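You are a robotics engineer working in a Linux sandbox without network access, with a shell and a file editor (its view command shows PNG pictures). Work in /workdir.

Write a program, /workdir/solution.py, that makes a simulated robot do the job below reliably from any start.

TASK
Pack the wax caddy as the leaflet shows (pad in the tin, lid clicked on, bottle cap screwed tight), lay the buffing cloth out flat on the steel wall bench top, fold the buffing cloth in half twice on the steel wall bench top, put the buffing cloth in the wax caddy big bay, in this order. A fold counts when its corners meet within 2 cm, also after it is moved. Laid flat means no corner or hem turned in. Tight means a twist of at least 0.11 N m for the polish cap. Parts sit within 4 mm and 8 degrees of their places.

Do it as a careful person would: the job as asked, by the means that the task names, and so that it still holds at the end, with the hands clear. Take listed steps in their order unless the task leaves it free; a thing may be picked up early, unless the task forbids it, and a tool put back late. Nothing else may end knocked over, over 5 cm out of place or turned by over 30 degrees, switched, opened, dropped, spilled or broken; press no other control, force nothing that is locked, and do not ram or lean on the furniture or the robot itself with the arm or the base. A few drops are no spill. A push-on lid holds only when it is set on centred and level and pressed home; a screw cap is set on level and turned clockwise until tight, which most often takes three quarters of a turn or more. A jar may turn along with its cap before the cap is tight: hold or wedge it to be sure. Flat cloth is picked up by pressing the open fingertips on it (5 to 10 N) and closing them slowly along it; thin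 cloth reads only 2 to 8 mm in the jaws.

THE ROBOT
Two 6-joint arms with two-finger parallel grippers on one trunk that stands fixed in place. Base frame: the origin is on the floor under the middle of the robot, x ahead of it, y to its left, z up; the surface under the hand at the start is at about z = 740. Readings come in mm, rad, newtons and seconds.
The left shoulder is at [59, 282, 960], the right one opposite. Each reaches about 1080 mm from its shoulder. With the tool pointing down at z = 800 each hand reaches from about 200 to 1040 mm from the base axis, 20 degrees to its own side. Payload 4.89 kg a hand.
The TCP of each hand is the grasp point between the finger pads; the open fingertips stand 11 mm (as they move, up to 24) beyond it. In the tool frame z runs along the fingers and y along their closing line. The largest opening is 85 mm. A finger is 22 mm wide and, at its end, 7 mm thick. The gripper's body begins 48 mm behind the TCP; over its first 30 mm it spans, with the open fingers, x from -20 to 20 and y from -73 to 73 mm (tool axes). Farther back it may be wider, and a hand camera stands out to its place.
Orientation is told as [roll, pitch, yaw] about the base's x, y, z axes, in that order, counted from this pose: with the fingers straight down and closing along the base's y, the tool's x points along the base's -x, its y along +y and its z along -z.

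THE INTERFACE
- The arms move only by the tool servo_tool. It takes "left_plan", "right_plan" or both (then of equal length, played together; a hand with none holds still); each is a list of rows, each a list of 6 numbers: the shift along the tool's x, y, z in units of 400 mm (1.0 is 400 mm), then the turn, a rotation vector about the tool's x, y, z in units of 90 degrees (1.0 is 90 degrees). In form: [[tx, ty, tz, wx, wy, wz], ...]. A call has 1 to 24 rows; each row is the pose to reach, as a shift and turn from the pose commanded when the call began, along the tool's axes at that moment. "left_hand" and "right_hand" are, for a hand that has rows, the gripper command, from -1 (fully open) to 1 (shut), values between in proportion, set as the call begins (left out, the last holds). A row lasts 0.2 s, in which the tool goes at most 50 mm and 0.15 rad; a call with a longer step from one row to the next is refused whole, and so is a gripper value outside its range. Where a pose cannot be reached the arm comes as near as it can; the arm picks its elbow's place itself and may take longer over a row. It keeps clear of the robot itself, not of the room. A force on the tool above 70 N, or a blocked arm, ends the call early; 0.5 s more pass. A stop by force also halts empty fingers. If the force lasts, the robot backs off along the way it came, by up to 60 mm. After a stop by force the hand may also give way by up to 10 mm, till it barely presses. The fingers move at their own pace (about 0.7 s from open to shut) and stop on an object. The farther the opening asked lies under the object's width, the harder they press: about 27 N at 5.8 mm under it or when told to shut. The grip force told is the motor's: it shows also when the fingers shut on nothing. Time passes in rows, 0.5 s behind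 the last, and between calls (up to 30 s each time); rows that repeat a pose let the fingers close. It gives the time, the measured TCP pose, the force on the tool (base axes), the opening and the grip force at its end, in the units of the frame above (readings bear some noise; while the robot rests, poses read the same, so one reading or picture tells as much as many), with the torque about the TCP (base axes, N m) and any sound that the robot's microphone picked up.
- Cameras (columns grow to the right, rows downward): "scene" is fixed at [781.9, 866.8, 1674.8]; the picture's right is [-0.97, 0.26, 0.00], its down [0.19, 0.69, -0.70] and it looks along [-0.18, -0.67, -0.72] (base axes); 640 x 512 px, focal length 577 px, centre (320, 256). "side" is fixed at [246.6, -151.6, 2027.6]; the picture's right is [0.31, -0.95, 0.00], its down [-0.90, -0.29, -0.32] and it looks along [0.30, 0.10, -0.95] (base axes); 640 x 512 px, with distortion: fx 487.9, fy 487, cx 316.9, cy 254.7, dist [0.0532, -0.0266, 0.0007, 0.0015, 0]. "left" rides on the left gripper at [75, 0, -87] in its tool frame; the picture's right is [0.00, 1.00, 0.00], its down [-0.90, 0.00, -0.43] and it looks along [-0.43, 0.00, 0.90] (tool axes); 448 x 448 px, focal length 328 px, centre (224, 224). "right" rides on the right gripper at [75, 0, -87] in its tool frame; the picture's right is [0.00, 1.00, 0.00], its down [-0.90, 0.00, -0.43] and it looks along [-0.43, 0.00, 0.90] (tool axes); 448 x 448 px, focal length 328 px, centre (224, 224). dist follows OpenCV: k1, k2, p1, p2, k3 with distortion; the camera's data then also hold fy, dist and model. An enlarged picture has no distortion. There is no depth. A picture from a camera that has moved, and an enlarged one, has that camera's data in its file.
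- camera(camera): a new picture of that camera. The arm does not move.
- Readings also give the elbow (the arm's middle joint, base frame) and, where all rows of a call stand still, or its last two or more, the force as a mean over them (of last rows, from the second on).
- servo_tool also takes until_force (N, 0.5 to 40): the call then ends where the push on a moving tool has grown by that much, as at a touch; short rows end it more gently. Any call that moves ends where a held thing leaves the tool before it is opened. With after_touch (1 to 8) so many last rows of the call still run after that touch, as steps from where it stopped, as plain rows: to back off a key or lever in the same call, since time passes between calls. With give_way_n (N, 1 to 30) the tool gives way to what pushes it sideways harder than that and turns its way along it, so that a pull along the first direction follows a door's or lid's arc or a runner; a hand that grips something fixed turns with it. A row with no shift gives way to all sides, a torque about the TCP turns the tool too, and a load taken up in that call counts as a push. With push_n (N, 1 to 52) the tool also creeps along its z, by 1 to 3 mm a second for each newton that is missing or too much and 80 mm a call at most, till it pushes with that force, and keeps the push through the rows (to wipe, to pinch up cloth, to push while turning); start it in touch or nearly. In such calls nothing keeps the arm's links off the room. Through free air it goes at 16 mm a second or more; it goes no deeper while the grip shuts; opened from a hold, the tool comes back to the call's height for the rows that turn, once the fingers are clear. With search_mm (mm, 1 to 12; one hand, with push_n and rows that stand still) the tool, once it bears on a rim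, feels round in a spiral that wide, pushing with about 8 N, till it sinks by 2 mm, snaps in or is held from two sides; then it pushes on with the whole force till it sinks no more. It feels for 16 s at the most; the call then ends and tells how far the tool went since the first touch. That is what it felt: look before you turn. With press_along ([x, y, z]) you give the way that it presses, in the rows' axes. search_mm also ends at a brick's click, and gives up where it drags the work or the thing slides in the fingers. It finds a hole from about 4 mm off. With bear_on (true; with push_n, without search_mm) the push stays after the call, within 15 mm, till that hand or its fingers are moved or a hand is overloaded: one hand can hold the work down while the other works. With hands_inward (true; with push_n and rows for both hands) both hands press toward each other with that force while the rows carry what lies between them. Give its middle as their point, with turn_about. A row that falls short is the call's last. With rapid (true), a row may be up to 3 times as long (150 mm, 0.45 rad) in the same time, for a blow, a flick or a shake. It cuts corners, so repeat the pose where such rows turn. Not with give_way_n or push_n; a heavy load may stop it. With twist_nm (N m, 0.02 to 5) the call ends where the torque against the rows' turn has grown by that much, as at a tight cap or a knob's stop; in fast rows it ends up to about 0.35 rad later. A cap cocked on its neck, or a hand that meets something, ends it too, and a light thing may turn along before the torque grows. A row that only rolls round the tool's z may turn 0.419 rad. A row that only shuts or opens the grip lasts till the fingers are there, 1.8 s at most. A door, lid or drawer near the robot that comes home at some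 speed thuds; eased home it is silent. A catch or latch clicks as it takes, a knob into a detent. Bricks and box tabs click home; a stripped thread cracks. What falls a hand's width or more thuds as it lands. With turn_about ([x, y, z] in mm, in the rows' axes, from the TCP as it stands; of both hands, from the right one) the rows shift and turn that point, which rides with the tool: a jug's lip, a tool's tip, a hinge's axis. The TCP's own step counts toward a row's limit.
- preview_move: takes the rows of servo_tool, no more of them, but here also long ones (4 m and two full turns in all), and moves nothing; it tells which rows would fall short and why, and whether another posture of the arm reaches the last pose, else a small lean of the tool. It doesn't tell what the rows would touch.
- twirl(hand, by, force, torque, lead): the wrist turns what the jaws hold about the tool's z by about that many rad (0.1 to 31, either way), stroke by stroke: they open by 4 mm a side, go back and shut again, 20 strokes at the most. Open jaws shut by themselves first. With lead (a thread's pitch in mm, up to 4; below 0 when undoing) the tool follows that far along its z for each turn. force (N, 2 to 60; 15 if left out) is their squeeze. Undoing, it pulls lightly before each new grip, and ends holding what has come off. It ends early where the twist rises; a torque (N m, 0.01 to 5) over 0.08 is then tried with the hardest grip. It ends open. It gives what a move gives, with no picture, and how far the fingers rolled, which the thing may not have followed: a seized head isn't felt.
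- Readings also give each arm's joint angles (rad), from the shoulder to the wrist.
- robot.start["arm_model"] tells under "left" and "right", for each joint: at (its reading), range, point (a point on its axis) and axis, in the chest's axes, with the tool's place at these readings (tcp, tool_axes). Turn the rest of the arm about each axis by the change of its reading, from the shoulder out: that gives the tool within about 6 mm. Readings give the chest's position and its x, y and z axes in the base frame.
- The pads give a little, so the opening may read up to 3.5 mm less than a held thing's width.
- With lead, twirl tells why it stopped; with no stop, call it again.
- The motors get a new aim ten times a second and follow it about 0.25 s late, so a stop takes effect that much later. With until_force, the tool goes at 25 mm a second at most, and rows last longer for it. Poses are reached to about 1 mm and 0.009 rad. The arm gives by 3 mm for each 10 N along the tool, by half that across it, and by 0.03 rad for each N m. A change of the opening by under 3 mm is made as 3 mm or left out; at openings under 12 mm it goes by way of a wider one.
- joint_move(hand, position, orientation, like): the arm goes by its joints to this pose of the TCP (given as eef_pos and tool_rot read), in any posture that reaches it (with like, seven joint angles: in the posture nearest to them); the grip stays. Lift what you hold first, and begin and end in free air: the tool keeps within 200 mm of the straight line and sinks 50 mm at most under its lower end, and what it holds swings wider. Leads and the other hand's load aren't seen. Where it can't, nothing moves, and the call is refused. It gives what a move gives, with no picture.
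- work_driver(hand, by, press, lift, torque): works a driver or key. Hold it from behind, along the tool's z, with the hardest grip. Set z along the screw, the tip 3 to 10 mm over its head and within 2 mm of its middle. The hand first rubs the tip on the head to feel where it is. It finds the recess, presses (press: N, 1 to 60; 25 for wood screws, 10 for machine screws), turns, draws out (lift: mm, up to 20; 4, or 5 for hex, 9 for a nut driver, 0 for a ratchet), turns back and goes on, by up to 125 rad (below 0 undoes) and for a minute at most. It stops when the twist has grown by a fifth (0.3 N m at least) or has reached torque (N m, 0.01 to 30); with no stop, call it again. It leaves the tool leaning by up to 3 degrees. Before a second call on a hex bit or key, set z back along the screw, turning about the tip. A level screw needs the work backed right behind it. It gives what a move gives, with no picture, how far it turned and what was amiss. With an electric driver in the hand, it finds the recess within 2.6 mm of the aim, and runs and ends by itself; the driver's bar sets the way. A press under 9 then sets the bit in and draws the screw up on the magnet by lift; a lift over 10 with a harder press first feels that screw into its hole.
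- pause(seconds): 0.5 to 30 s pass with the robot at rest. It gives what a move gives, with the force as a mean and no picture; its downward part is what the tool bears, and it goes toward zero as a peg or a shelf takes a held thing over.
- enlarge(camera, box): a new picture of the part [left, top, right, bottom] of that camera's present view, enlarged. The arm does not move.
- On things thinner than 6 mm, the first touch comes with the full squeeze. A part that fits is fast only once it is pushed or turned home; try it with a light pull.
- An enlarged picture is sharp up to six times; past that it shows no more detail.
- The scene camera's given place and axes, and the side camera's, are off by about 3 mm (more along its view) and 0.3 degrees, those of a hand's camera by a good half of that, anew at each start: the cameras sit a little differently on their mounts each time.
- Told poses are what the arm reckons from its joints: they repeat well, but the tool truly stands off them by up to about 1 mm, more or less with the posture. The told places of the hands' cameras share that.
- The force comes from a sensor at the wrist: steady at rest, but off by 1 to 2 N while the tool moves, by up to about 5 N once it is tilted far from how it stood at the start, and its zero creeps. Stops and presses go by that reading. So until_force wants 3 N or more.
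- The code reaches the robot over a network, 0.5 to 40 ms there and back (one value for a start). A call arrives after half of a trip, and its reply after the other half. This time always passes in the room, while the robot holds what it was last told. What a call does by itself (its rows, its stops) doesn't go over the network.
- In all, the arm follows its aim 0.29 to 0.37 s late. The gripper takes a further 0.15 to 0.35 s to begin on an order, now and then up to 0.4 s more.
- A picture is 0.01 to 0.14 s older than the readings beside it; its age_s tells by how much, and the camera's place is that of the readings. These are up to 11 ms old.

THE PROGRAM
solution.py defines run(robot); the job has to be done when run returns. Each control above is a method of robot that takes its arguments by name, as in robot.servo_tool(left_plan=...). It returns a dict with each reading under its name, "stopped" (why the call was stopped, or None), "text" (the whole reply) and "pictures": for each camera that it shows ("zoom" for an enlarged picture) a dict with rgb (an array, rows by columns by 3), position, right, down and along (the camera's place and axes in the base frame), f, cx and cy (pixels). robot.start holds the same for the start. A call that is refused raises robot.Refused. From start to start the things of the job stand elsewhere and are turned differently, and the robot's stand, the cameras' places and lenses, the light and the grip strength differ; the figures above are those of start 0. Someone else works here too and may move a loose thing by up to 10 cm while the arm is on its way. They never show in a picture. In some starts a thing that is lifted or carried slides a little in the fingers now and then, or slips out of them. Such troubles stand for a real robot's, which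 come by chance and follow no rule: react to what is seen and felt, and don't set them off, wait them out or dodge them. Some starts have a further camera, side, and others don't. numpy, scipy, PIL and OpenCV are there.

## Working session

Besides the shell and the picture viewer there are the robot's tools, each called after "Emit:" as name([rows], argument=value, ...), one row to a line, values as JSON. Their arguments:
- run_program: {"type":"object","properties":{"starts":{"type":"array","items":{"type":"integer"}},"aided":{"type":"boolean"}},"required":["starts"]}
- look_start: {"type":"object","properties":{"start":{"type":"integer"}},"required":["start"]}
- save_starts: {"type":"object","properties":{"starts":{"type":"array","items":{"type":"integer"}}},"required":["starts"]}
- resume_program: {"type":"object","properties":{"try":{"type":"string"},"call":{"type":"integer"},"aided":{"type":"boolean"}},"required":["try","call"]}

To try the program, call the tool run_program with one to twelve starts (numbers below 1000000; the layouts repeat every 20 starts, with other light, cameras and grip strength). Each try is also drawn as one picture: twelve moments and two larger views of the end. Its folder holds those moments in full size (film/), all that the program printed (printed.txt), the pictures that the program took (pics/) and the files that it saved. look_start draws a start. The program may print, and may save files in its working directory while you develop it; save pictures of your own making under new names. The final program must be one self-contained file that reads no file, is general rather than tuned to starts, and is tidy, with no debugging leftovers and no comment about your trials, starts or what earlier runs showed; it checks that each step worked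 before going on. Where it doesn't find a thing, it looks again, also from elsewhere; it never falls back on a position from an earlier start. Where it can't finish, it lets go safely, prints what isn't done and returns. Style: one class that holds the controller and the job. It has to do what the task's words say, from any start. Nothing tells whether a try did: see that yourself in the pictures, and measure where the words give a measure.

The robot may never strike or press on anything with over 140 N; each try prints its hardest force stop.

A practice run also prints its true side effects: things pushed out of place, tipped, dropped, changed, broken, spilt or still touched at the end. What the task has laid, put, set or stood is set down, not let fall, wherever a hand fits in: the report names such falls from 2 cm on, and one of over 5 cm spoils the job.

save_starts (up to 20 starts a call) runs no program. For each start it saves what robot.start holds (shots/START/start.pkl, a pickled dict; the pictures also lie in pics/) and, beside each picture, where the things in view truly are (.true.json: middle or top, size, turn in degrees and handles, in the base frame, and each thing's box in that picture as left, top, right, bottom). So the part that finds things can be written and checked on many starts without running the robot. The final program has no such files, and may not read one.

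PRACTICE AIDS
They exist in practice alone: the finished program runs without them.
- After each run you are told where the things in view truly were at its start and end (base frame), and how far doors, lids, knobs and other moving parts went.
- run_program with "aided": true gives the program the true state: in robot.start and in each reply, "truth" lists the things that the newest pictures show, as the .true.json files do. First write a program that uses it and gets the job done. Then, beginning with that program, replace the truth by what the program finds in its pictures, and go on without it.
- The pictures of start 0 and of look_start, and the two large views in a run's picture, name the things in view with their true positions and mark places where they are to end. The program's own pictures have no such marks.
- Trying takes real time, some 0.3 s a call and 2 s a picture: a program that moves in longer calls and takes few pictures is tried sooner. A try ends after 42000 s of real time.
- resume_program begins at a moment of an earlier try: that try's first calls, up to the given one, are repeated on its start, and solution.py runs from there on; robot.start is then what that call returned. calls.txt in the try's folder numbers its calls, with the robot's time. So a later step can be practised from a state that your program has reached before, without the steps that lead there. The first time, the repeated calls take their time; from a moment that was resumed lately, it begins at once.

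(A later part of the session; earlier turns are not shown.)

```bash
cd /workdir && cat src/dev.py && cat src/90_main.py && cat mk.sh && ls exps
```

```text
import time, json
TRUE={'tin':'paste wax tin','pad':'applicator pad','lid':'wax tin lid','bottle':'polish bottle','cap':'polish cap','brush':'detail brush'}
class Dev(WaxKitJob):
    def __init__(s, robot):
        super().__init__(robot); s.T0=time.time(); s.f=open('log.txt','a'); s.T={}; s.n=0; s.tag='x'; s.note(robot.start)
        if 'left_eef_pos' not in s.state: s.note(robot.pause(seconds=.5))
    def note(s,r):
        for t in r.get('truth') or []: s.T[t['name']]=t
        r=super().note(r)
        if r.get('pictures'): s.fresh=s.state['t']
        if r.get('stopped') and not any(w in r['stopped'] for w in ('changed by as muc','left the tool')) or 'short' in (r.get('text') or ''):
            import inspect; s.log('  !STOP',[f.function for f in inspect.stack()[1:7] if f.function not in('play','follow','move')],(r.get('stopped') or '')[:160],[l[:160] for l in r['text'].split('\n') if 'short' in l or 'hardest' in l])
        return r
    def log(s,*a):
        np.set_printoptions(precision=1,suppress=True,linewidth=250)
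        print('[%4.0f %5.1f]'%(time.time()-s.T0,s.state['t']),*a,file=s.f,flush=True)
    def truth(s,name):
        for t in s.state.get('truth') or []:
            if t['name']==TRUE.get(name,name): return t
    def say(s,tag,hands=HANDS):
        st=s.state
        s.log(tag,*[f"| {h[0]} {st[h+'_eef_pos']} F{st[h+'_contact_force']} o{st[h+'_opening']} g{st[h+'_grip_force']}" for h in hands],(st['stopped'] or '')[:70],[l for l in st['text'].split('\n') if 'heard' in l] or '')
    def picture(s,hand,around=None,half=None):
        import inspect
        pic=super().picture(hand,around,half); s.n+=1
        fr=inspect.stack()[1]; 
        for fr in inspect.stack()[1:]:
            if not fr.function.startswith('<'): break
        name='p%03d_%s_%s'%(s.n,fr.function,str(fr.frame.f_locals.get('name','')).replace(' ',''))
        d={k:(v.tolist() if isinstance(v,np.ndarray) else v) for k,v in pic.items() if k not in('rgb','image')}
        d.update(truth=s.state.get('truth'),cloth=s.truth('buffing cloth'),known=s.T,hand=hand,pose=s.pose(hand).tolist(),opening=s.opening(hand),t=s.state['t'],around=None if around is None else [float(v) for v in around])
        cv2.imwrite(name+'.png',pic['rgb'][:,:,::-1]); json.dump(d,open(name+'.json','w')); return pic
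    def true_at(s,name):
        t=s.truth(name.replace('filled ','')); return t and (t['centre'],t['tilt'])
    def in_hand(s,hand,name): return ''
    def own(s):
        c=s.T.get('buffing cloth'); return None if c is None else np.array(c['own_corners'])
    def viewed(s,corners):
        if time.time()-s.T0>s.LIMIT: raise Unfinished('dev time limit')
        if not s.truth('buffing cloth'): s.scene()
        c=s.T.get('buffing cloth')
        if c is None: s.log('VIEW %.3f'%s.share(),sorted(round(float(k.doubt),1) for k in corners)[:5]); return
        O=s.own(); f=lambda k:(lambda d:'%.1f%s'%(k.doubt,'T%d'%d.argmin() if d.min()<9 else ''))(np.linalg.norm(O[:,:2]-k.xy,axis=1))
        s.log('VIEW p%d %.3f'%(s.n-4,s.share()),c['lies_open'],c['top_z'],' '.join(f(k) for k in sorted(corners,key=lambda k:k.doubt)[:5]),O.astype(int).tolist())
    def gauged(s,middles,sizes):
        if not s.truth('buffing cloth'): s.scene()
        O=s.own()
        if O is None: s.log('GAUGE',np.mean(sizes,0)); return
        s.log('GAUGE p%d'%(s.n-1),'size',np.mean(sizes,0),'spread %.0f'%np.linalg.norm(O-O[:,None],axis=2).max(),O.astype(int).tolist(),'mid',np.mean(middles,0).round(1).tolist(),'diff',np.mean(middles[0]-middles[1],0))
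    SWING=False; LIMIT=4000; fresh=-1
    def report(s):
        if not s.truth('buffing cloth') or s.fresh!=s.state['t']: s.scene()
        if not s.truth('buffing cloth') and s.robot.start.get('truth') is not None: s.note(s.robot.camera(camera='right'))
        O=s.own()
        if O is not None and s.truth('buffing cloth'): s.log('   true',O.round(1).tolist(),s.T['buffing cloth']['top_z'])
    def short(s,poses):
        for h,p in poses.items():
            e=np.linalg.norm((s.pose(h)-p)[:3]); a=np.abs((s.pose(h)-p)[3:]).max()
            if e>3 or a>.05: s.log('  SHORT',h,round(e),round(a,2),p.round(1),s.state['stopped'])
    def peek(s,name,h='left'):
        p=s.pose(h); s.picture(h,p[:3]+s.axes(p)@[0,0,25],80); s.say(name); s.report()
    BRISK=True; PEEK=False; GRAB=(23,56,0); BENCH=False; ARC=((-137,141,-0.1,QUARTER),(-70,111,.3,2.0),(-36,62,.5,2.35),(-16,15,.6,2.7))
    STRIP=((6,-40,50,.6,70,55),(6,-12,12,.6,70,55),(6,24,12,.6,70,55),(36,24,9,.2,44,50),(52,25,8,0,12,32),(66,26,8,0,5,20),(92,26,8,0,5,14),(92,26,8,0,0,14),(135,26,8,0,6,14))
    def bench_trial(s,start,ahead,depth,opening,twist):
        yaw=s.pose('right')[5]; s.move('right',s.leaning(start+35*ahead,795,yaw),s.leaning(start+50*ahead,795,yaw),s.leaning(start+70*ahead,760,yaw),s.leaning(start+70*ahead,746,yaw),step=25)
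        s.say('in bay (bench)',['right']); s.report(); s.unpinch(['right'],opening); return start+(70+depth)*ahead
    def bias(s,b): s.ARC=((-141+b,137+b,-0.1,QUARTER),(-76+1.5*b,108+.85*b,.3,2.0),(-43+1.8*b,60+.55*b,.5,2.35),(-24+2*b,15,.6,2.7))
    def scene(s):
        if s.robot.start.get('truth') is not None: s.note(s.robot.camera(camera='scene'))
    def sweep(s):
        s.survey([]); b=s.caddy['bay']; n={'left':0,'right':0}
        for i in range(10):
            s.scene(); todo=[s.T[TRUE[k]] for k in ['bottle','brush','tin','lid','pad','cap'] if TRUE[k] in s.T]
            todo=[t for t in todo if b[1]+100<t['centre'][1]<b[1]+790 and t['centre'][2]>735]
            if not todo: break
            t=todo[0]; p=t['centre']; d=t['size'][0]; z=max(747,740+t['size'][2]-25)+s.tip(d); h='left' if p[1]>20 else 'right'
            if t.get('tilt',0)>30: z=747+s.tip(d)
            if s.pose(OTHER[h])[2]<1000: s.park(OTHER[h])
            s.travel(h,s.at(p,880,0),min(85,d+26)); s.move(h,s.at(p,z,0)); s.stand({h:0}); j=n[h]; n[h]+=1
            q=b+([-310+70*(j%3),885-70*(j//3)] if h=='left' else [-320+70*(j%3),-190+70*(j//3)])
            s.fly({h:[s.at(p,890,0),s.at(q,890,0),s.at(q,z+40,0)]}); s.move(h,s.at(q,z+8,0),step=20); s.stand({h:min(85,d+20)}); s.fly({h:[s.at(q,900,0)]})
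        s.loose={}; s.log('swept',[(k,s.T[TRUE[k]]['centre']) for k in TRUE if TRUE[k] in s.T],b)

    # ------------------------------------------------------------------- the job

    def let_down(self):
        """Lowers whatever a hand still holds till it bears, and opens the hand."""
        for hand in HANDS:
            if self.state[hand + "_grip_force"] > 2 and self.opening(hand) > 0.7:
                pose = self.pose(hand)
                self.move(hand, self.at(pose, TABLE + 28, pose[5]), step=5, until_force=4)
                self.stand({hand: min(85, self.opening(hand) + 12)})

    def do(self):
        steps = ["pack the caddy", "lay the cloth flat and fold it twice", "put the cloth in the bay"]
        try:
            self.pack_caddy()
            steps.pop(0)
            middles = self.fold_cloth()
            steps.pop(0)
            self.stow_cloth(middles)
            print("The job is done.")
        except (Unfinished, self.robot.Refused) as trouble:
            print(f"Stopped, as {trouble}. Not done: {'; '.join(steps)}.")
            self.let_down()
        for hand in HANDS:
            self.park(hand)


def run(robot):
    WaxKitJob(robot).do()
#!/bin/bash
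cd /workdir
if [ -n "$1" ]; then cat src/[0-8]*.py src/dev.py $1 > solution.py; else cat src/[0-9]*.py | grep -v '# dev$' > solution.py; fi
python3 -m py_compile solution.py && date
base.py
base2.py
body_base.py
body_base2.py
body_f.py
body_f1.py
body_flap.py
body_heel.py
body_hook.py
body_trace.py
body_z2.py
cloth.py
f.py
f1.py
flap.py
fold2_carry.py
fold2_regrip.py
full.py
head.py
head2.py
heel.py
hook.py
near.py
pack_aided.py
pv.py
rel.py
rel0.py
spoil.py
square.py
tamp.py
trace.py
v2.py
z2.py
zlay.py
```

```bash
cd /workdir && cat src/60_cloth.py
```

```text
    # --------------------------------------------------------- handling the cloth

    def leaning(self, xy, z, yaw, forward=(0, 0), lean=0.0):
        """The pose with the shut fingertips at xy and z and the hand leaning forward over them."""
        turn = Rotation.from_rotvec([-lean * forward[1], lean * forward[0], 0]) * Rotation.from_euler("z", yaw)
        roll, pitch, about = turn.as_euler("xyz")
        return np.array([*([*xy, z] + turn.apply([0, 0, self.tip(0)])), roll, pitch, yaw + self.wrap(about - yaw)])

    def spatula(self, xy, z, yaw, forward, opening):
        """The leaning pose in which the lower of the open fingertips is at xy and z."""
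        pose = self.leaning(xy, z, yaw, forward, SLANT)
        _, closing, fingers = self.axes(pose).T
        pose[:3] += np.sign(closing[2]) * closing * opening / 2 + (self.tip(0) - self.tip(opening)) * fingers
        return pose

    def abreast(self, way, width, **options):
        """Moves both hands, so far apart, through steps of (middle, z, turn of their line, yaws to it, lean)."""
        return self.follow(
            {hand: [self.leaning(middle + self.turned([0, SIDE[hand] * width / 2], turn), z, turn + yaws[index], *lean)
                    for middle, z, turn, yaws, *lean in way] for index, hand in enumerate(HANDS)}, **options)

    @staticmethod
    def elbow_room(turn, twists):
        """How near the hands may come to each other when their line is turned so far from the y axis, and they are
        twisted so far from square to it, which may swing their cameras between them."""
        cameras = np.sin(np.clip(np.multiply(twists, (1, -1)), 0, QUARTER)).sum()
        return 132 + max(70 * np.sin(turn) ** 2, 38 * cameras)

    def awkward(self, hand, xy, yaw):
        """By how much (mm) a hand on the bench there would overreach or crowd what stands near."""
        gap = np.maximum(*self.gaps(self.leaning(xy, TABLE, yaw), 40, self.obstacles("cloth"))).min()
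        return (3 * max(0, self.stretch(hand, xy) - REACH - 40) + max(0, 230 - xy[0]) + 3 * max(0, 5 - gap)
                + 200 * max(0, abs(yaw - self.heading(hand, xy)) - 2.8))

    def touch(self, spots, opening, push):
        """Presses the open fingertips on the cloth at {hand: (xy, yaw)}; False if a hand does not get there."""
        grips = dict.fromkeys(spots, opening)
        hover = {hand: self.at(xy, 830, yaw) for hand, (xy, yaw) in spots.items()}
        self.fly({hand: self.detour(hand, pose, 900) for hand, pose in hover.items()}, grips)
        if not self.arrived(hover, 8):
            self.say("blocked")  # dev
            if len(spots) == 2:
                self.follow({hand: [self.pose(hand) + [0, 50 * SIDE[hand], 0, 0, 0, 0]] for hand in HANDS}, step=15)
            return False
        self.follow({hand: [self.at(xy, TABLE + 4 + self.tip(opening), yaw)] for hand, (xy, yaw) in spots.items()},
                    step=25)
        self.stand(grips, rows=3, push_n=push)
        return True

    def lift_off(self, hands):
        self.follow({hand: [self.raised(hand, 830)] for hand in hands}, step=25)

    def holds_cloth(self, *hands):
        return all(1.3 < self.opening(hand) < 20 for hand in hands)

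    def pinch(self, spots, trials, slack=None, thickest=20, opening=PINCH):
        """Pinches the cloth up at the spots, the hands first pushing it together by slack, and tries the hold by
        lifting it to these heights; False, with the hands clear, if one of them has nothing or too much."""
        self.log("spots", {h: (xy.round(), round(float(np.degrees(y)))) for h, (xy, y) in spots.items()})  # dev
        if not self.touch(spots, opening, 7):
            return False
        if slack is not None:
            self.follow({hand: [self.pose(hand) - [*(SIDE[hand] * slack / 2), 0, 0, 0, 0]] for hand in HANDS},
                        step=6, push_n=7)
        self.stand(dict.fromkeys(spots, 0), rows=2, push_n=7)
        self.say("shut", spots)  # dev
        pressing = {hand: self.pose(hand) for hand in spots}
        for height in trials:
            self.follow({hand: [pose + [0, 0, height, 0, 0, 0]] for hand, pose in pressing.items()}, step=20, hold=2)
            self.say("trial", spots)  # dev
            if not self.holds_cloth(*spots) or max(map(self.opening, spots)) > thickest:
                self.follow({hand: [pose + [0, 0, 3, 0, 0, 0]] for hand, pose in pressing.items()}, step=20)
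                self.unpinch(spots, opening)
                return False
        return True

    def unpinch(self, hands, opening=PINCH):
        """Opens the pressing fingertips, which smooths out what they gathered, and lifts them off."""
        self.stand(dict.fromkeys(hands, opening + 6), rows=3, push_n=5)
        self.lift_off(hands)

    # ---------------------------------------------------------------- laying flat

    def trail(self, hand, body):
        """Hangs the cloth from one hand and lays it down by drawing it over the bench; body: where it lay."""
        start = self.pose(hand)

        def plan(forward):
            yaw = start[5] + self.wrap(self.bearing(-forward) - self.bearing(body))
            ends = self.work - 260 * forward, self.work + 230 * forward
            return 20 * abs(yaw - start[5]) + sum(self.awkward(hand, xy, yaw) for xy in ends), yaw, forward, *ends
        _, yaw, forward, first, last = min(map(plan, DIAGONALS), key=lambda option: option[0])
        self.move(hand, self.raised(hand, 860), *self.detour(hand, self.at(first, 1174, yaw), 1174), step=40, hold=3)
        self.move(hand, *(self.leaning(first + run * forward, TABLE + z, yaw)
                          for run, z in ((140, 375), (268, 300), (365, 195), (420, 120))), step=148, rapid=True)
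        self.move(hand, self.leaning(last, TABLE + 35, yaw), self.leaning(last - 20 * forward, TABLE + 3, yaw), step=20)
        self.say("trailed %s" % forward, [hand])  # dev
        self.unpinch([hand])

    def hoist(self, corner, inset, thickest):
        """Shakes the cloth out by one corner; False if that is not caught."""
        holds = [(corner.xy + self.turned([inset, 12 * sense], self.bearing(leg)), self.bearing(leg) + half)
                 for sense, leg in zip((1, -1), corner.legs) for half in (QUARTER, -QUARTER)]
        hand, xy, yaw = min(((hand, xy, self.wrap(yaw)) for hand in HANDS for xy, yaw in holds),
                            key=lambda hold: self.stretch(*hold[:2]) + 10 * self.awkward(*hold) + 10 * abs(hold[2]))
        self.park(OTHER[hand])
        if not self.pinch({hand: (xy, yaw)}, (25, 60), thickest=thickest):
            return False
        self.trail(hand, corner.inward)
        return True

    def holds_along(self, corners, heights, sense, inset):
        """The holds from which the other hand is reached anticlockwise (sense 1) or clockwise (-1)."""
        holds = []
        for corner in corners:
            onward = corner.legs[sense < 0]
            xy = corner.xy + self.turned([inset, 12 * sense], self.bearing(onward))
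            holds.append(Hold(xy, onward, corner.doubt, True))
        for index in range(0, len(self.cloth), 12):
            behind, ahead = self.cloth.take([index - 20 * sense, index + 20 * sense], 0, mode="wrap")
            onward = self.unit(ahead - behind)
            doubt = 3 + self.bulk(heights, index) + (40 - np.linalg.norm(ahead - behind)) / 2
            holds.append(Hold((ahead + behind) / 2 + self.turned(12 * onward, sense * QUARTER), onward, doubt, False))
        return [hold._replace(doubt=hold.doubt + self.overhang(hold) / 3) for hold in holds]

    def overhang(self, hold):
        """By how much (mm) the two open fingertips miss standing well inside the outline."""
        border = self.cloth.astype(np.float32)
        return sum(max(0, 4 - cv2.pointPolygonTest(border, tuple(hold.xy + finger * hold.onward), True))
                   for finger in (-21, 21))

    @staticmethod
    def repeats(xy, tried):
        """What speaks against a spot near those that were tried in vain."""
        return 1.5 * sum(np.linalg.norm(xy - other) < 30 for other in tried)

    def pairing(self, left, right, tried):
        """How poor two holds are as the ends of one hem, and the hands' spots there."""
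        across = left.xy - right.xy
        turn, width = self.wrap(self.bearing(across) - QUARTER), np.linalg.norm(across)
        whole = left.at_corner and right.at_corner
        sure = max(left.doubt, right.doubt) < 2.5
        twists = self.wrap(np.array([self.bearing(left.onward) + QUARTER, self.bearing(right.onward) - QUARTER]) - turn)
        cost = (3 * max(0, abs(turn) - 1.3) + max(0, self.elbow_room(turn, twists) + 22 - width) / 4
                + 3.5 * (width > CLOTH - 45) + (0 if whole else abs(width - 225) / 70))
        spots = {}
        for hand, hold, twist in zip(HANDS, (left, right), twists):
            spots[hand] = hold.xy, turn + twist
            cost += hold.doubt + (0.8 if sure else 2.2) * abs(twist) + self.repeats(hold.xy, tried)
        return cost, spots

    def best_hem(self, corners, heights, inset, tried):
        """The cost and the spots of the best hold for two hands, and the side (x) on which the cloth lies of them."""
        holds = {sense: self.holds_along(corners, heights, sense, inset) for sense in (1, -1)}
        pairs = [(*self.pairing(left, right, tried), side) for side in (1, -1)
                 for left in holds[side] for right in holds[-side] if left.at_corner or right.at_corner]
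        pairs = [(cost + sum(self.awkward(hand, *spot) for hand, spot in spots.items()) / 8, spots, side)
                 for cost, spots, side in sorted(pairs, key=lambda pair: pair[0])[:200]]
        return min(pairs, key=lambda pair: pair[0] + 1.2 * (pair[2] > 0))

    def take_hem(self, spots, thickest):
        """Pinches the cloth at both spots, lifts it and draws it taut; gives the width, or None if it is lost."""
        across = spots["left"][0] - spots["right"][0]
        turn = self.wrap(self.bearing(across) - QUARTER)
        twists = np.array([yaw for _, yaw in spots.values()]) - turn
        room = self.elbow_room(turn, twists)
        slack = min(PINCH, np.linalg.norm(across) - room)
        if not self.pinch(spots, (25, 70), slack * self.unit(across) if slack > 5 else None, thickest):
            return None
        left, right = (self.pose(hand)[:2] for hand in HANDS)
        middle = (left + right) / 2
        way = [(middle + (self.work - middle) * done, z, turn * (1 - done), twists * (1 - done))
               for done, z in ((0, 1036), (0.33, 1066), (0.67, 1066), (1, 1066))]
        self.abreast(way, max(room, 0.95 * np.linalg.norm(left - right)), step=40)
        self.say("lifted")  # dev
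        if self.holds_cloth(*HANDS) and self.pose("left")[2] > 1050:
            self.abreast(way[-1:], 380, step=5, until_force=3)
            width = np.linalg.norm((self.pose("left") - self.pose("right"))[:2]) - 8
            self.say("taut %.0f" % (width + 8))  # dev
            if self.holds_cloth(*HANDS):
                return width
        hand = "left" if self.holds_cloth("left") else "right"
        self.stand({OTHER[hand]: 40})
        self.park(OTHER[hand])
        self.trail(hand, self.work - self.pose(hand)[:2])
        return None

    def spread(self, width, side, style):
        """Lays the hanging cloth down so that it trails behind the held hem on this side (x).

        A brisk pull makes the lower hem land trailing, a swing before it makes it land flatter, and drawn up over
        the bench's edge it is unrolled from below."""
        def way(*steps):
            return [(self.work + (side * x, 0), TABLE + z, 0, (0, 0)) for x, z in steps]
        if style == "edge":
            edge = self.work[0] - self.caddy["bay"][0] + EDGE
            steps = (-70, 300), (50, 295), (50, 160), (-30, 175), (-130, 220), (-200, 200), (-330, 45)
            self.abreast(way(*((edge + x, z) for x, z in steps)), width, step=30)
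        else:
            tall = 0.78 if width > 260 else 1
            steps = {"pull": ((195, 312), (53, 280), (-67, 195), (-132, 115), (-162, 70)),
                     "swing": ((-135, 335), (10, 335), (155, 335), (12, 305), (-98, 208), (-160, 90))}[style]
            first, *rest = way(*((x, z * tall) for x, z in steps))
            self.abreast([first], width, step=35, hold=3)
            self.abreast(rest, width, step=149, rapid=True)
        self.say("drawn")  # dev
        self.abreast(way((-200, 26)), width, step=20)
        self.abreast(way((-192, 1)), width - 16, step=10)
        self.stand(dict.fromkeys(HANDS, 40), rows=3, push_n=5)
        self.follow({hand: [self.pose(hand) + [0, SIDE[hand] * 28, 0, 0, 0, 0]] for hand in HANDS}, step=6, push_n=5)
        self.lift_off(HANDS)

    def haul(self, side, far=80):
        """Draws the cloth along by its two corners on this side (x), which pulls out its wrinkles."""
        ways = {hand: np.array([side, SIDE[hand]]) for hand in HANDS}
        spots = {hand: (self.cloth[(self.cloth @ way).argmax()] - 20 * way, 0.0) for hand, way in ways.items()}
        room = min(far, min(185 - side * (xy[0] - self.work[0]) for xy, _ in spots.values()))
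        apart = np.clip((CLOTH - 36 - np.linalg.norm(spots["left"][0] - spots["right"][0])) / 2, 3, 15)
        if room > 20 and self.touch(spots, 10, 5):
            self.follow({hand: [self.pose(hand) + [side * room, apart * SIDE[hand], 0, 0, 0, 0]] for hand in HANDS},
                        step=12, push_n=5)
            self.lift_off(HANDS)

    def hem_ways(self, corner):
        """The ways along the side hem toward this corner, and from that hem inward."""
        end, side = np.sign(self.turned(corner - self.cloth.mean(0), -self.skew()))
        return self.turned([[end, 0], [0, -side]], self.skew())

    def sound_hem(self, corner):
        """A point of the side hem that leads to this corner where that hem is not turned in and leaves a hand room
        beside the caddy, or None."""
        along, inward = self.hem_ways(corner)
        for back in (140, 262):
            xy = self.cloth[np.linalg.norm(self.cloth - corner + back * along, axis=1).argmin()]
            if (xy - corner) @ inward < 10 and min(xy[1], corner[1]) > self.caddy["bay"][1] + 205:
                return xy
        return None

    def uncurl(self, corner, hem):
        """Opens a creased corner: one hand lifts the hem beside it, and the other slips a finger under that hem and
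        draws its nearly shut jaws along it and over the corner. False if the cloth had to be moved, or was missed."""
        near, far = sorted((corner[0], hem[0]))
        shift = max(0, 335 - near) - max(0, far + 45 - self.leaflet[:, 0].min())
        if abs(shift) > 8:
            self.haul(np.sign(shift), abs(shift) + 15)
            return False
        along, inward = self.hem_ways(corner)
        end, side, turn = np.sign(along[0]), -np.sign(inward[1]), self.skew()
        hand, holder = HANDS if side > 0 else HANDS[::-1]
        yaw, length = turn + side * QUARTER, (corner - hem) @ along
        self.park(hand)
        if not self.pinch({holder: (hem + 13 * inward, yaw)}, [20]):
            return False
        pressing, held = self.pose(holder) - [0, 0, 17, 0, 0, 0], hem + 12 * inward - 12 * along
        self.move(holder, self.leaning(held, TABLE + 55, yaw, inward, 0.75), step=15)
        self.fly({hand: self.detour(hand, self.at(hem + 30 * along - 150 * inward, 900, turn), 900)}, {hand: 70})
        for run, depth, z, roll, opening, lift in (
                (6, -40, 50, 0.6, 70, 55), (6, -12, 12, 0.6, 70, 55), (6, 24, 12, 0.6, 70, 55),
                (36, 24, 9, 0.2, 44, 50), (52, 25, 8, 0, 12, 32), (66, 26, 8, 0, 5, 20), (88, 26, 8, 0, 5, 14),
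                (length - 46, 26, 8, 0, 5, 14), (length - 46, 26, 8, 0, 0, 14), (length + 5, 26, 8, 0, 6, 14)):
            xy = hem + run * along + depth * inward
            poses = {hand: self.spatula(xy, TABLE + z, turn + roll * end * side, -inward, opening),
                     holder: self.leaning(held, TABLE + lift, yaw, inward, 0.75 * min(1, lift / 40))}
            self.follow({name: [pose] for name, pose in poses.items()}, step=20 if depth < 0 else 8,
                        grips={hand: opening})
            if not self.arrived(poses, 9):
                break
            self.short(poses); self.say("strip %d" % run)  # dev
            if self.PEEK and run > 30 and opening in (44, 5, 6): self.peek("s%d" % run, hand)  # dev
        self.move(hand, self.at(self.pose(hand)[:2] + (0, 110 * side), 900, turn), grip=12, step=30)
        self.park(hand)
        self.move(holder, pressing, step=10)
        self.unpinch([holder])
        return True

    def shake_out(self, heights, tried):
        """Lifts the cloth by its best holds and lays it down anew. Gives the side (x) on which it trails if a whole
        hem was held, 0 after any other hold, and None, with the spots added to tried, if nothing was caught."""
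        corners = self.corners(heights)
        if not corners:
            return None
        inset, thickest = (30, 35, 26)[len(tried) // 2 % 3], 20 if tried else TWO_PLIES[1]
        cost, spots, side = self.best_hem(corners, heights, inset, tried)
        corner = min(corners, key=lambda corner: corner.doubt + self.repeats(corner.xy, tried))
        self.log("pair %.1f" % cost, side)  # dev
        if self.share() > 0.6:
            self.vain = 0
        if cost + 2.5 * self.vain > 13 or (cost > 5 and corner.doubt < 1.5 and not self.hung):
            self.log("HOIST", corner.xy, round(corner.doubt, 1))  # dev
            tried += [corner.xy] * 2
            if not self.hoist(corner, inset, thickest):
                return None
            print("The cloth was shaken out by one corner.")
            self.vain, self.hung = 0, self.hung or corner.doubt < 1.5
            return 0
        self.log("SPREAD")  # dev
        tried += [xy for xy, _ in spots.values()]
        width = self.take_hem(spots, thickest)
        if width is None:
            return None
        whole = 180 < width < 235
        style = ("pull", "swing", "edge" if side < 0 else "swing")[self.lays % 3] if whole else "pull"
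        self.log("FLING " + style)  # dev
        self.spread(width, side, style)
        print(f"The cloth was laid down from two holds {width:.0f} mm apart.")
        self.lays += whole
        self.vain += 1
        return side * whole

    def flatten(self, hung):
        """Works the cloth till it is seen to lie flat: shakes it out, hauls it smooth and opens creased corners."""
        around, tried, hauls, uncurls = self.cloth.mean(0), [], [], 4
        self.vain, self.hung = 0 if hung else 6, hung
        while self.rounds < ROUNDS:
            self.rounds += 1
            heights = self.view_cloth(around)
            around, tips = self.cloth.mean(0), list(self.tips(heights))
            self.viewed(self.corners(heights))  # dev
            flat, worst = self.lies_flat(tips), max(tips, key=lambda tip: tip.flaw)
            hem = self.sound_hem(worst.xy) if self.share() > 0.82 and worst.flaw > 14 and uncurls else None
            print(f"The cloth lies {self.share():.0%} open.")
            if flat and (worst.flaw < 22 or hem is None):
                return
            if self.share() > 0.72 and (len(hauls) == 2 or hauls and not flat and worst.flaw < 25):
                self.log("HAUL")  # dev
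                self.haul(hauls.pop())
            elif hem is not None:
                self.log("UNCURL", worst.xy, hem)  # dev
                hauls = [np.sign(worst.xy[0] - around[0])] if self.uncurl(worst.xy, hem) else []
                uncurls -= 1
            else:
                side, hauls = self.shake_out(heights, tried), []
                if side is not None:
                    around, tried, uncurls = self.work, [], 4
                if side:
                    hauls = [-side, side]
        raise Unfinished("the cloth could not be laid flat")
```

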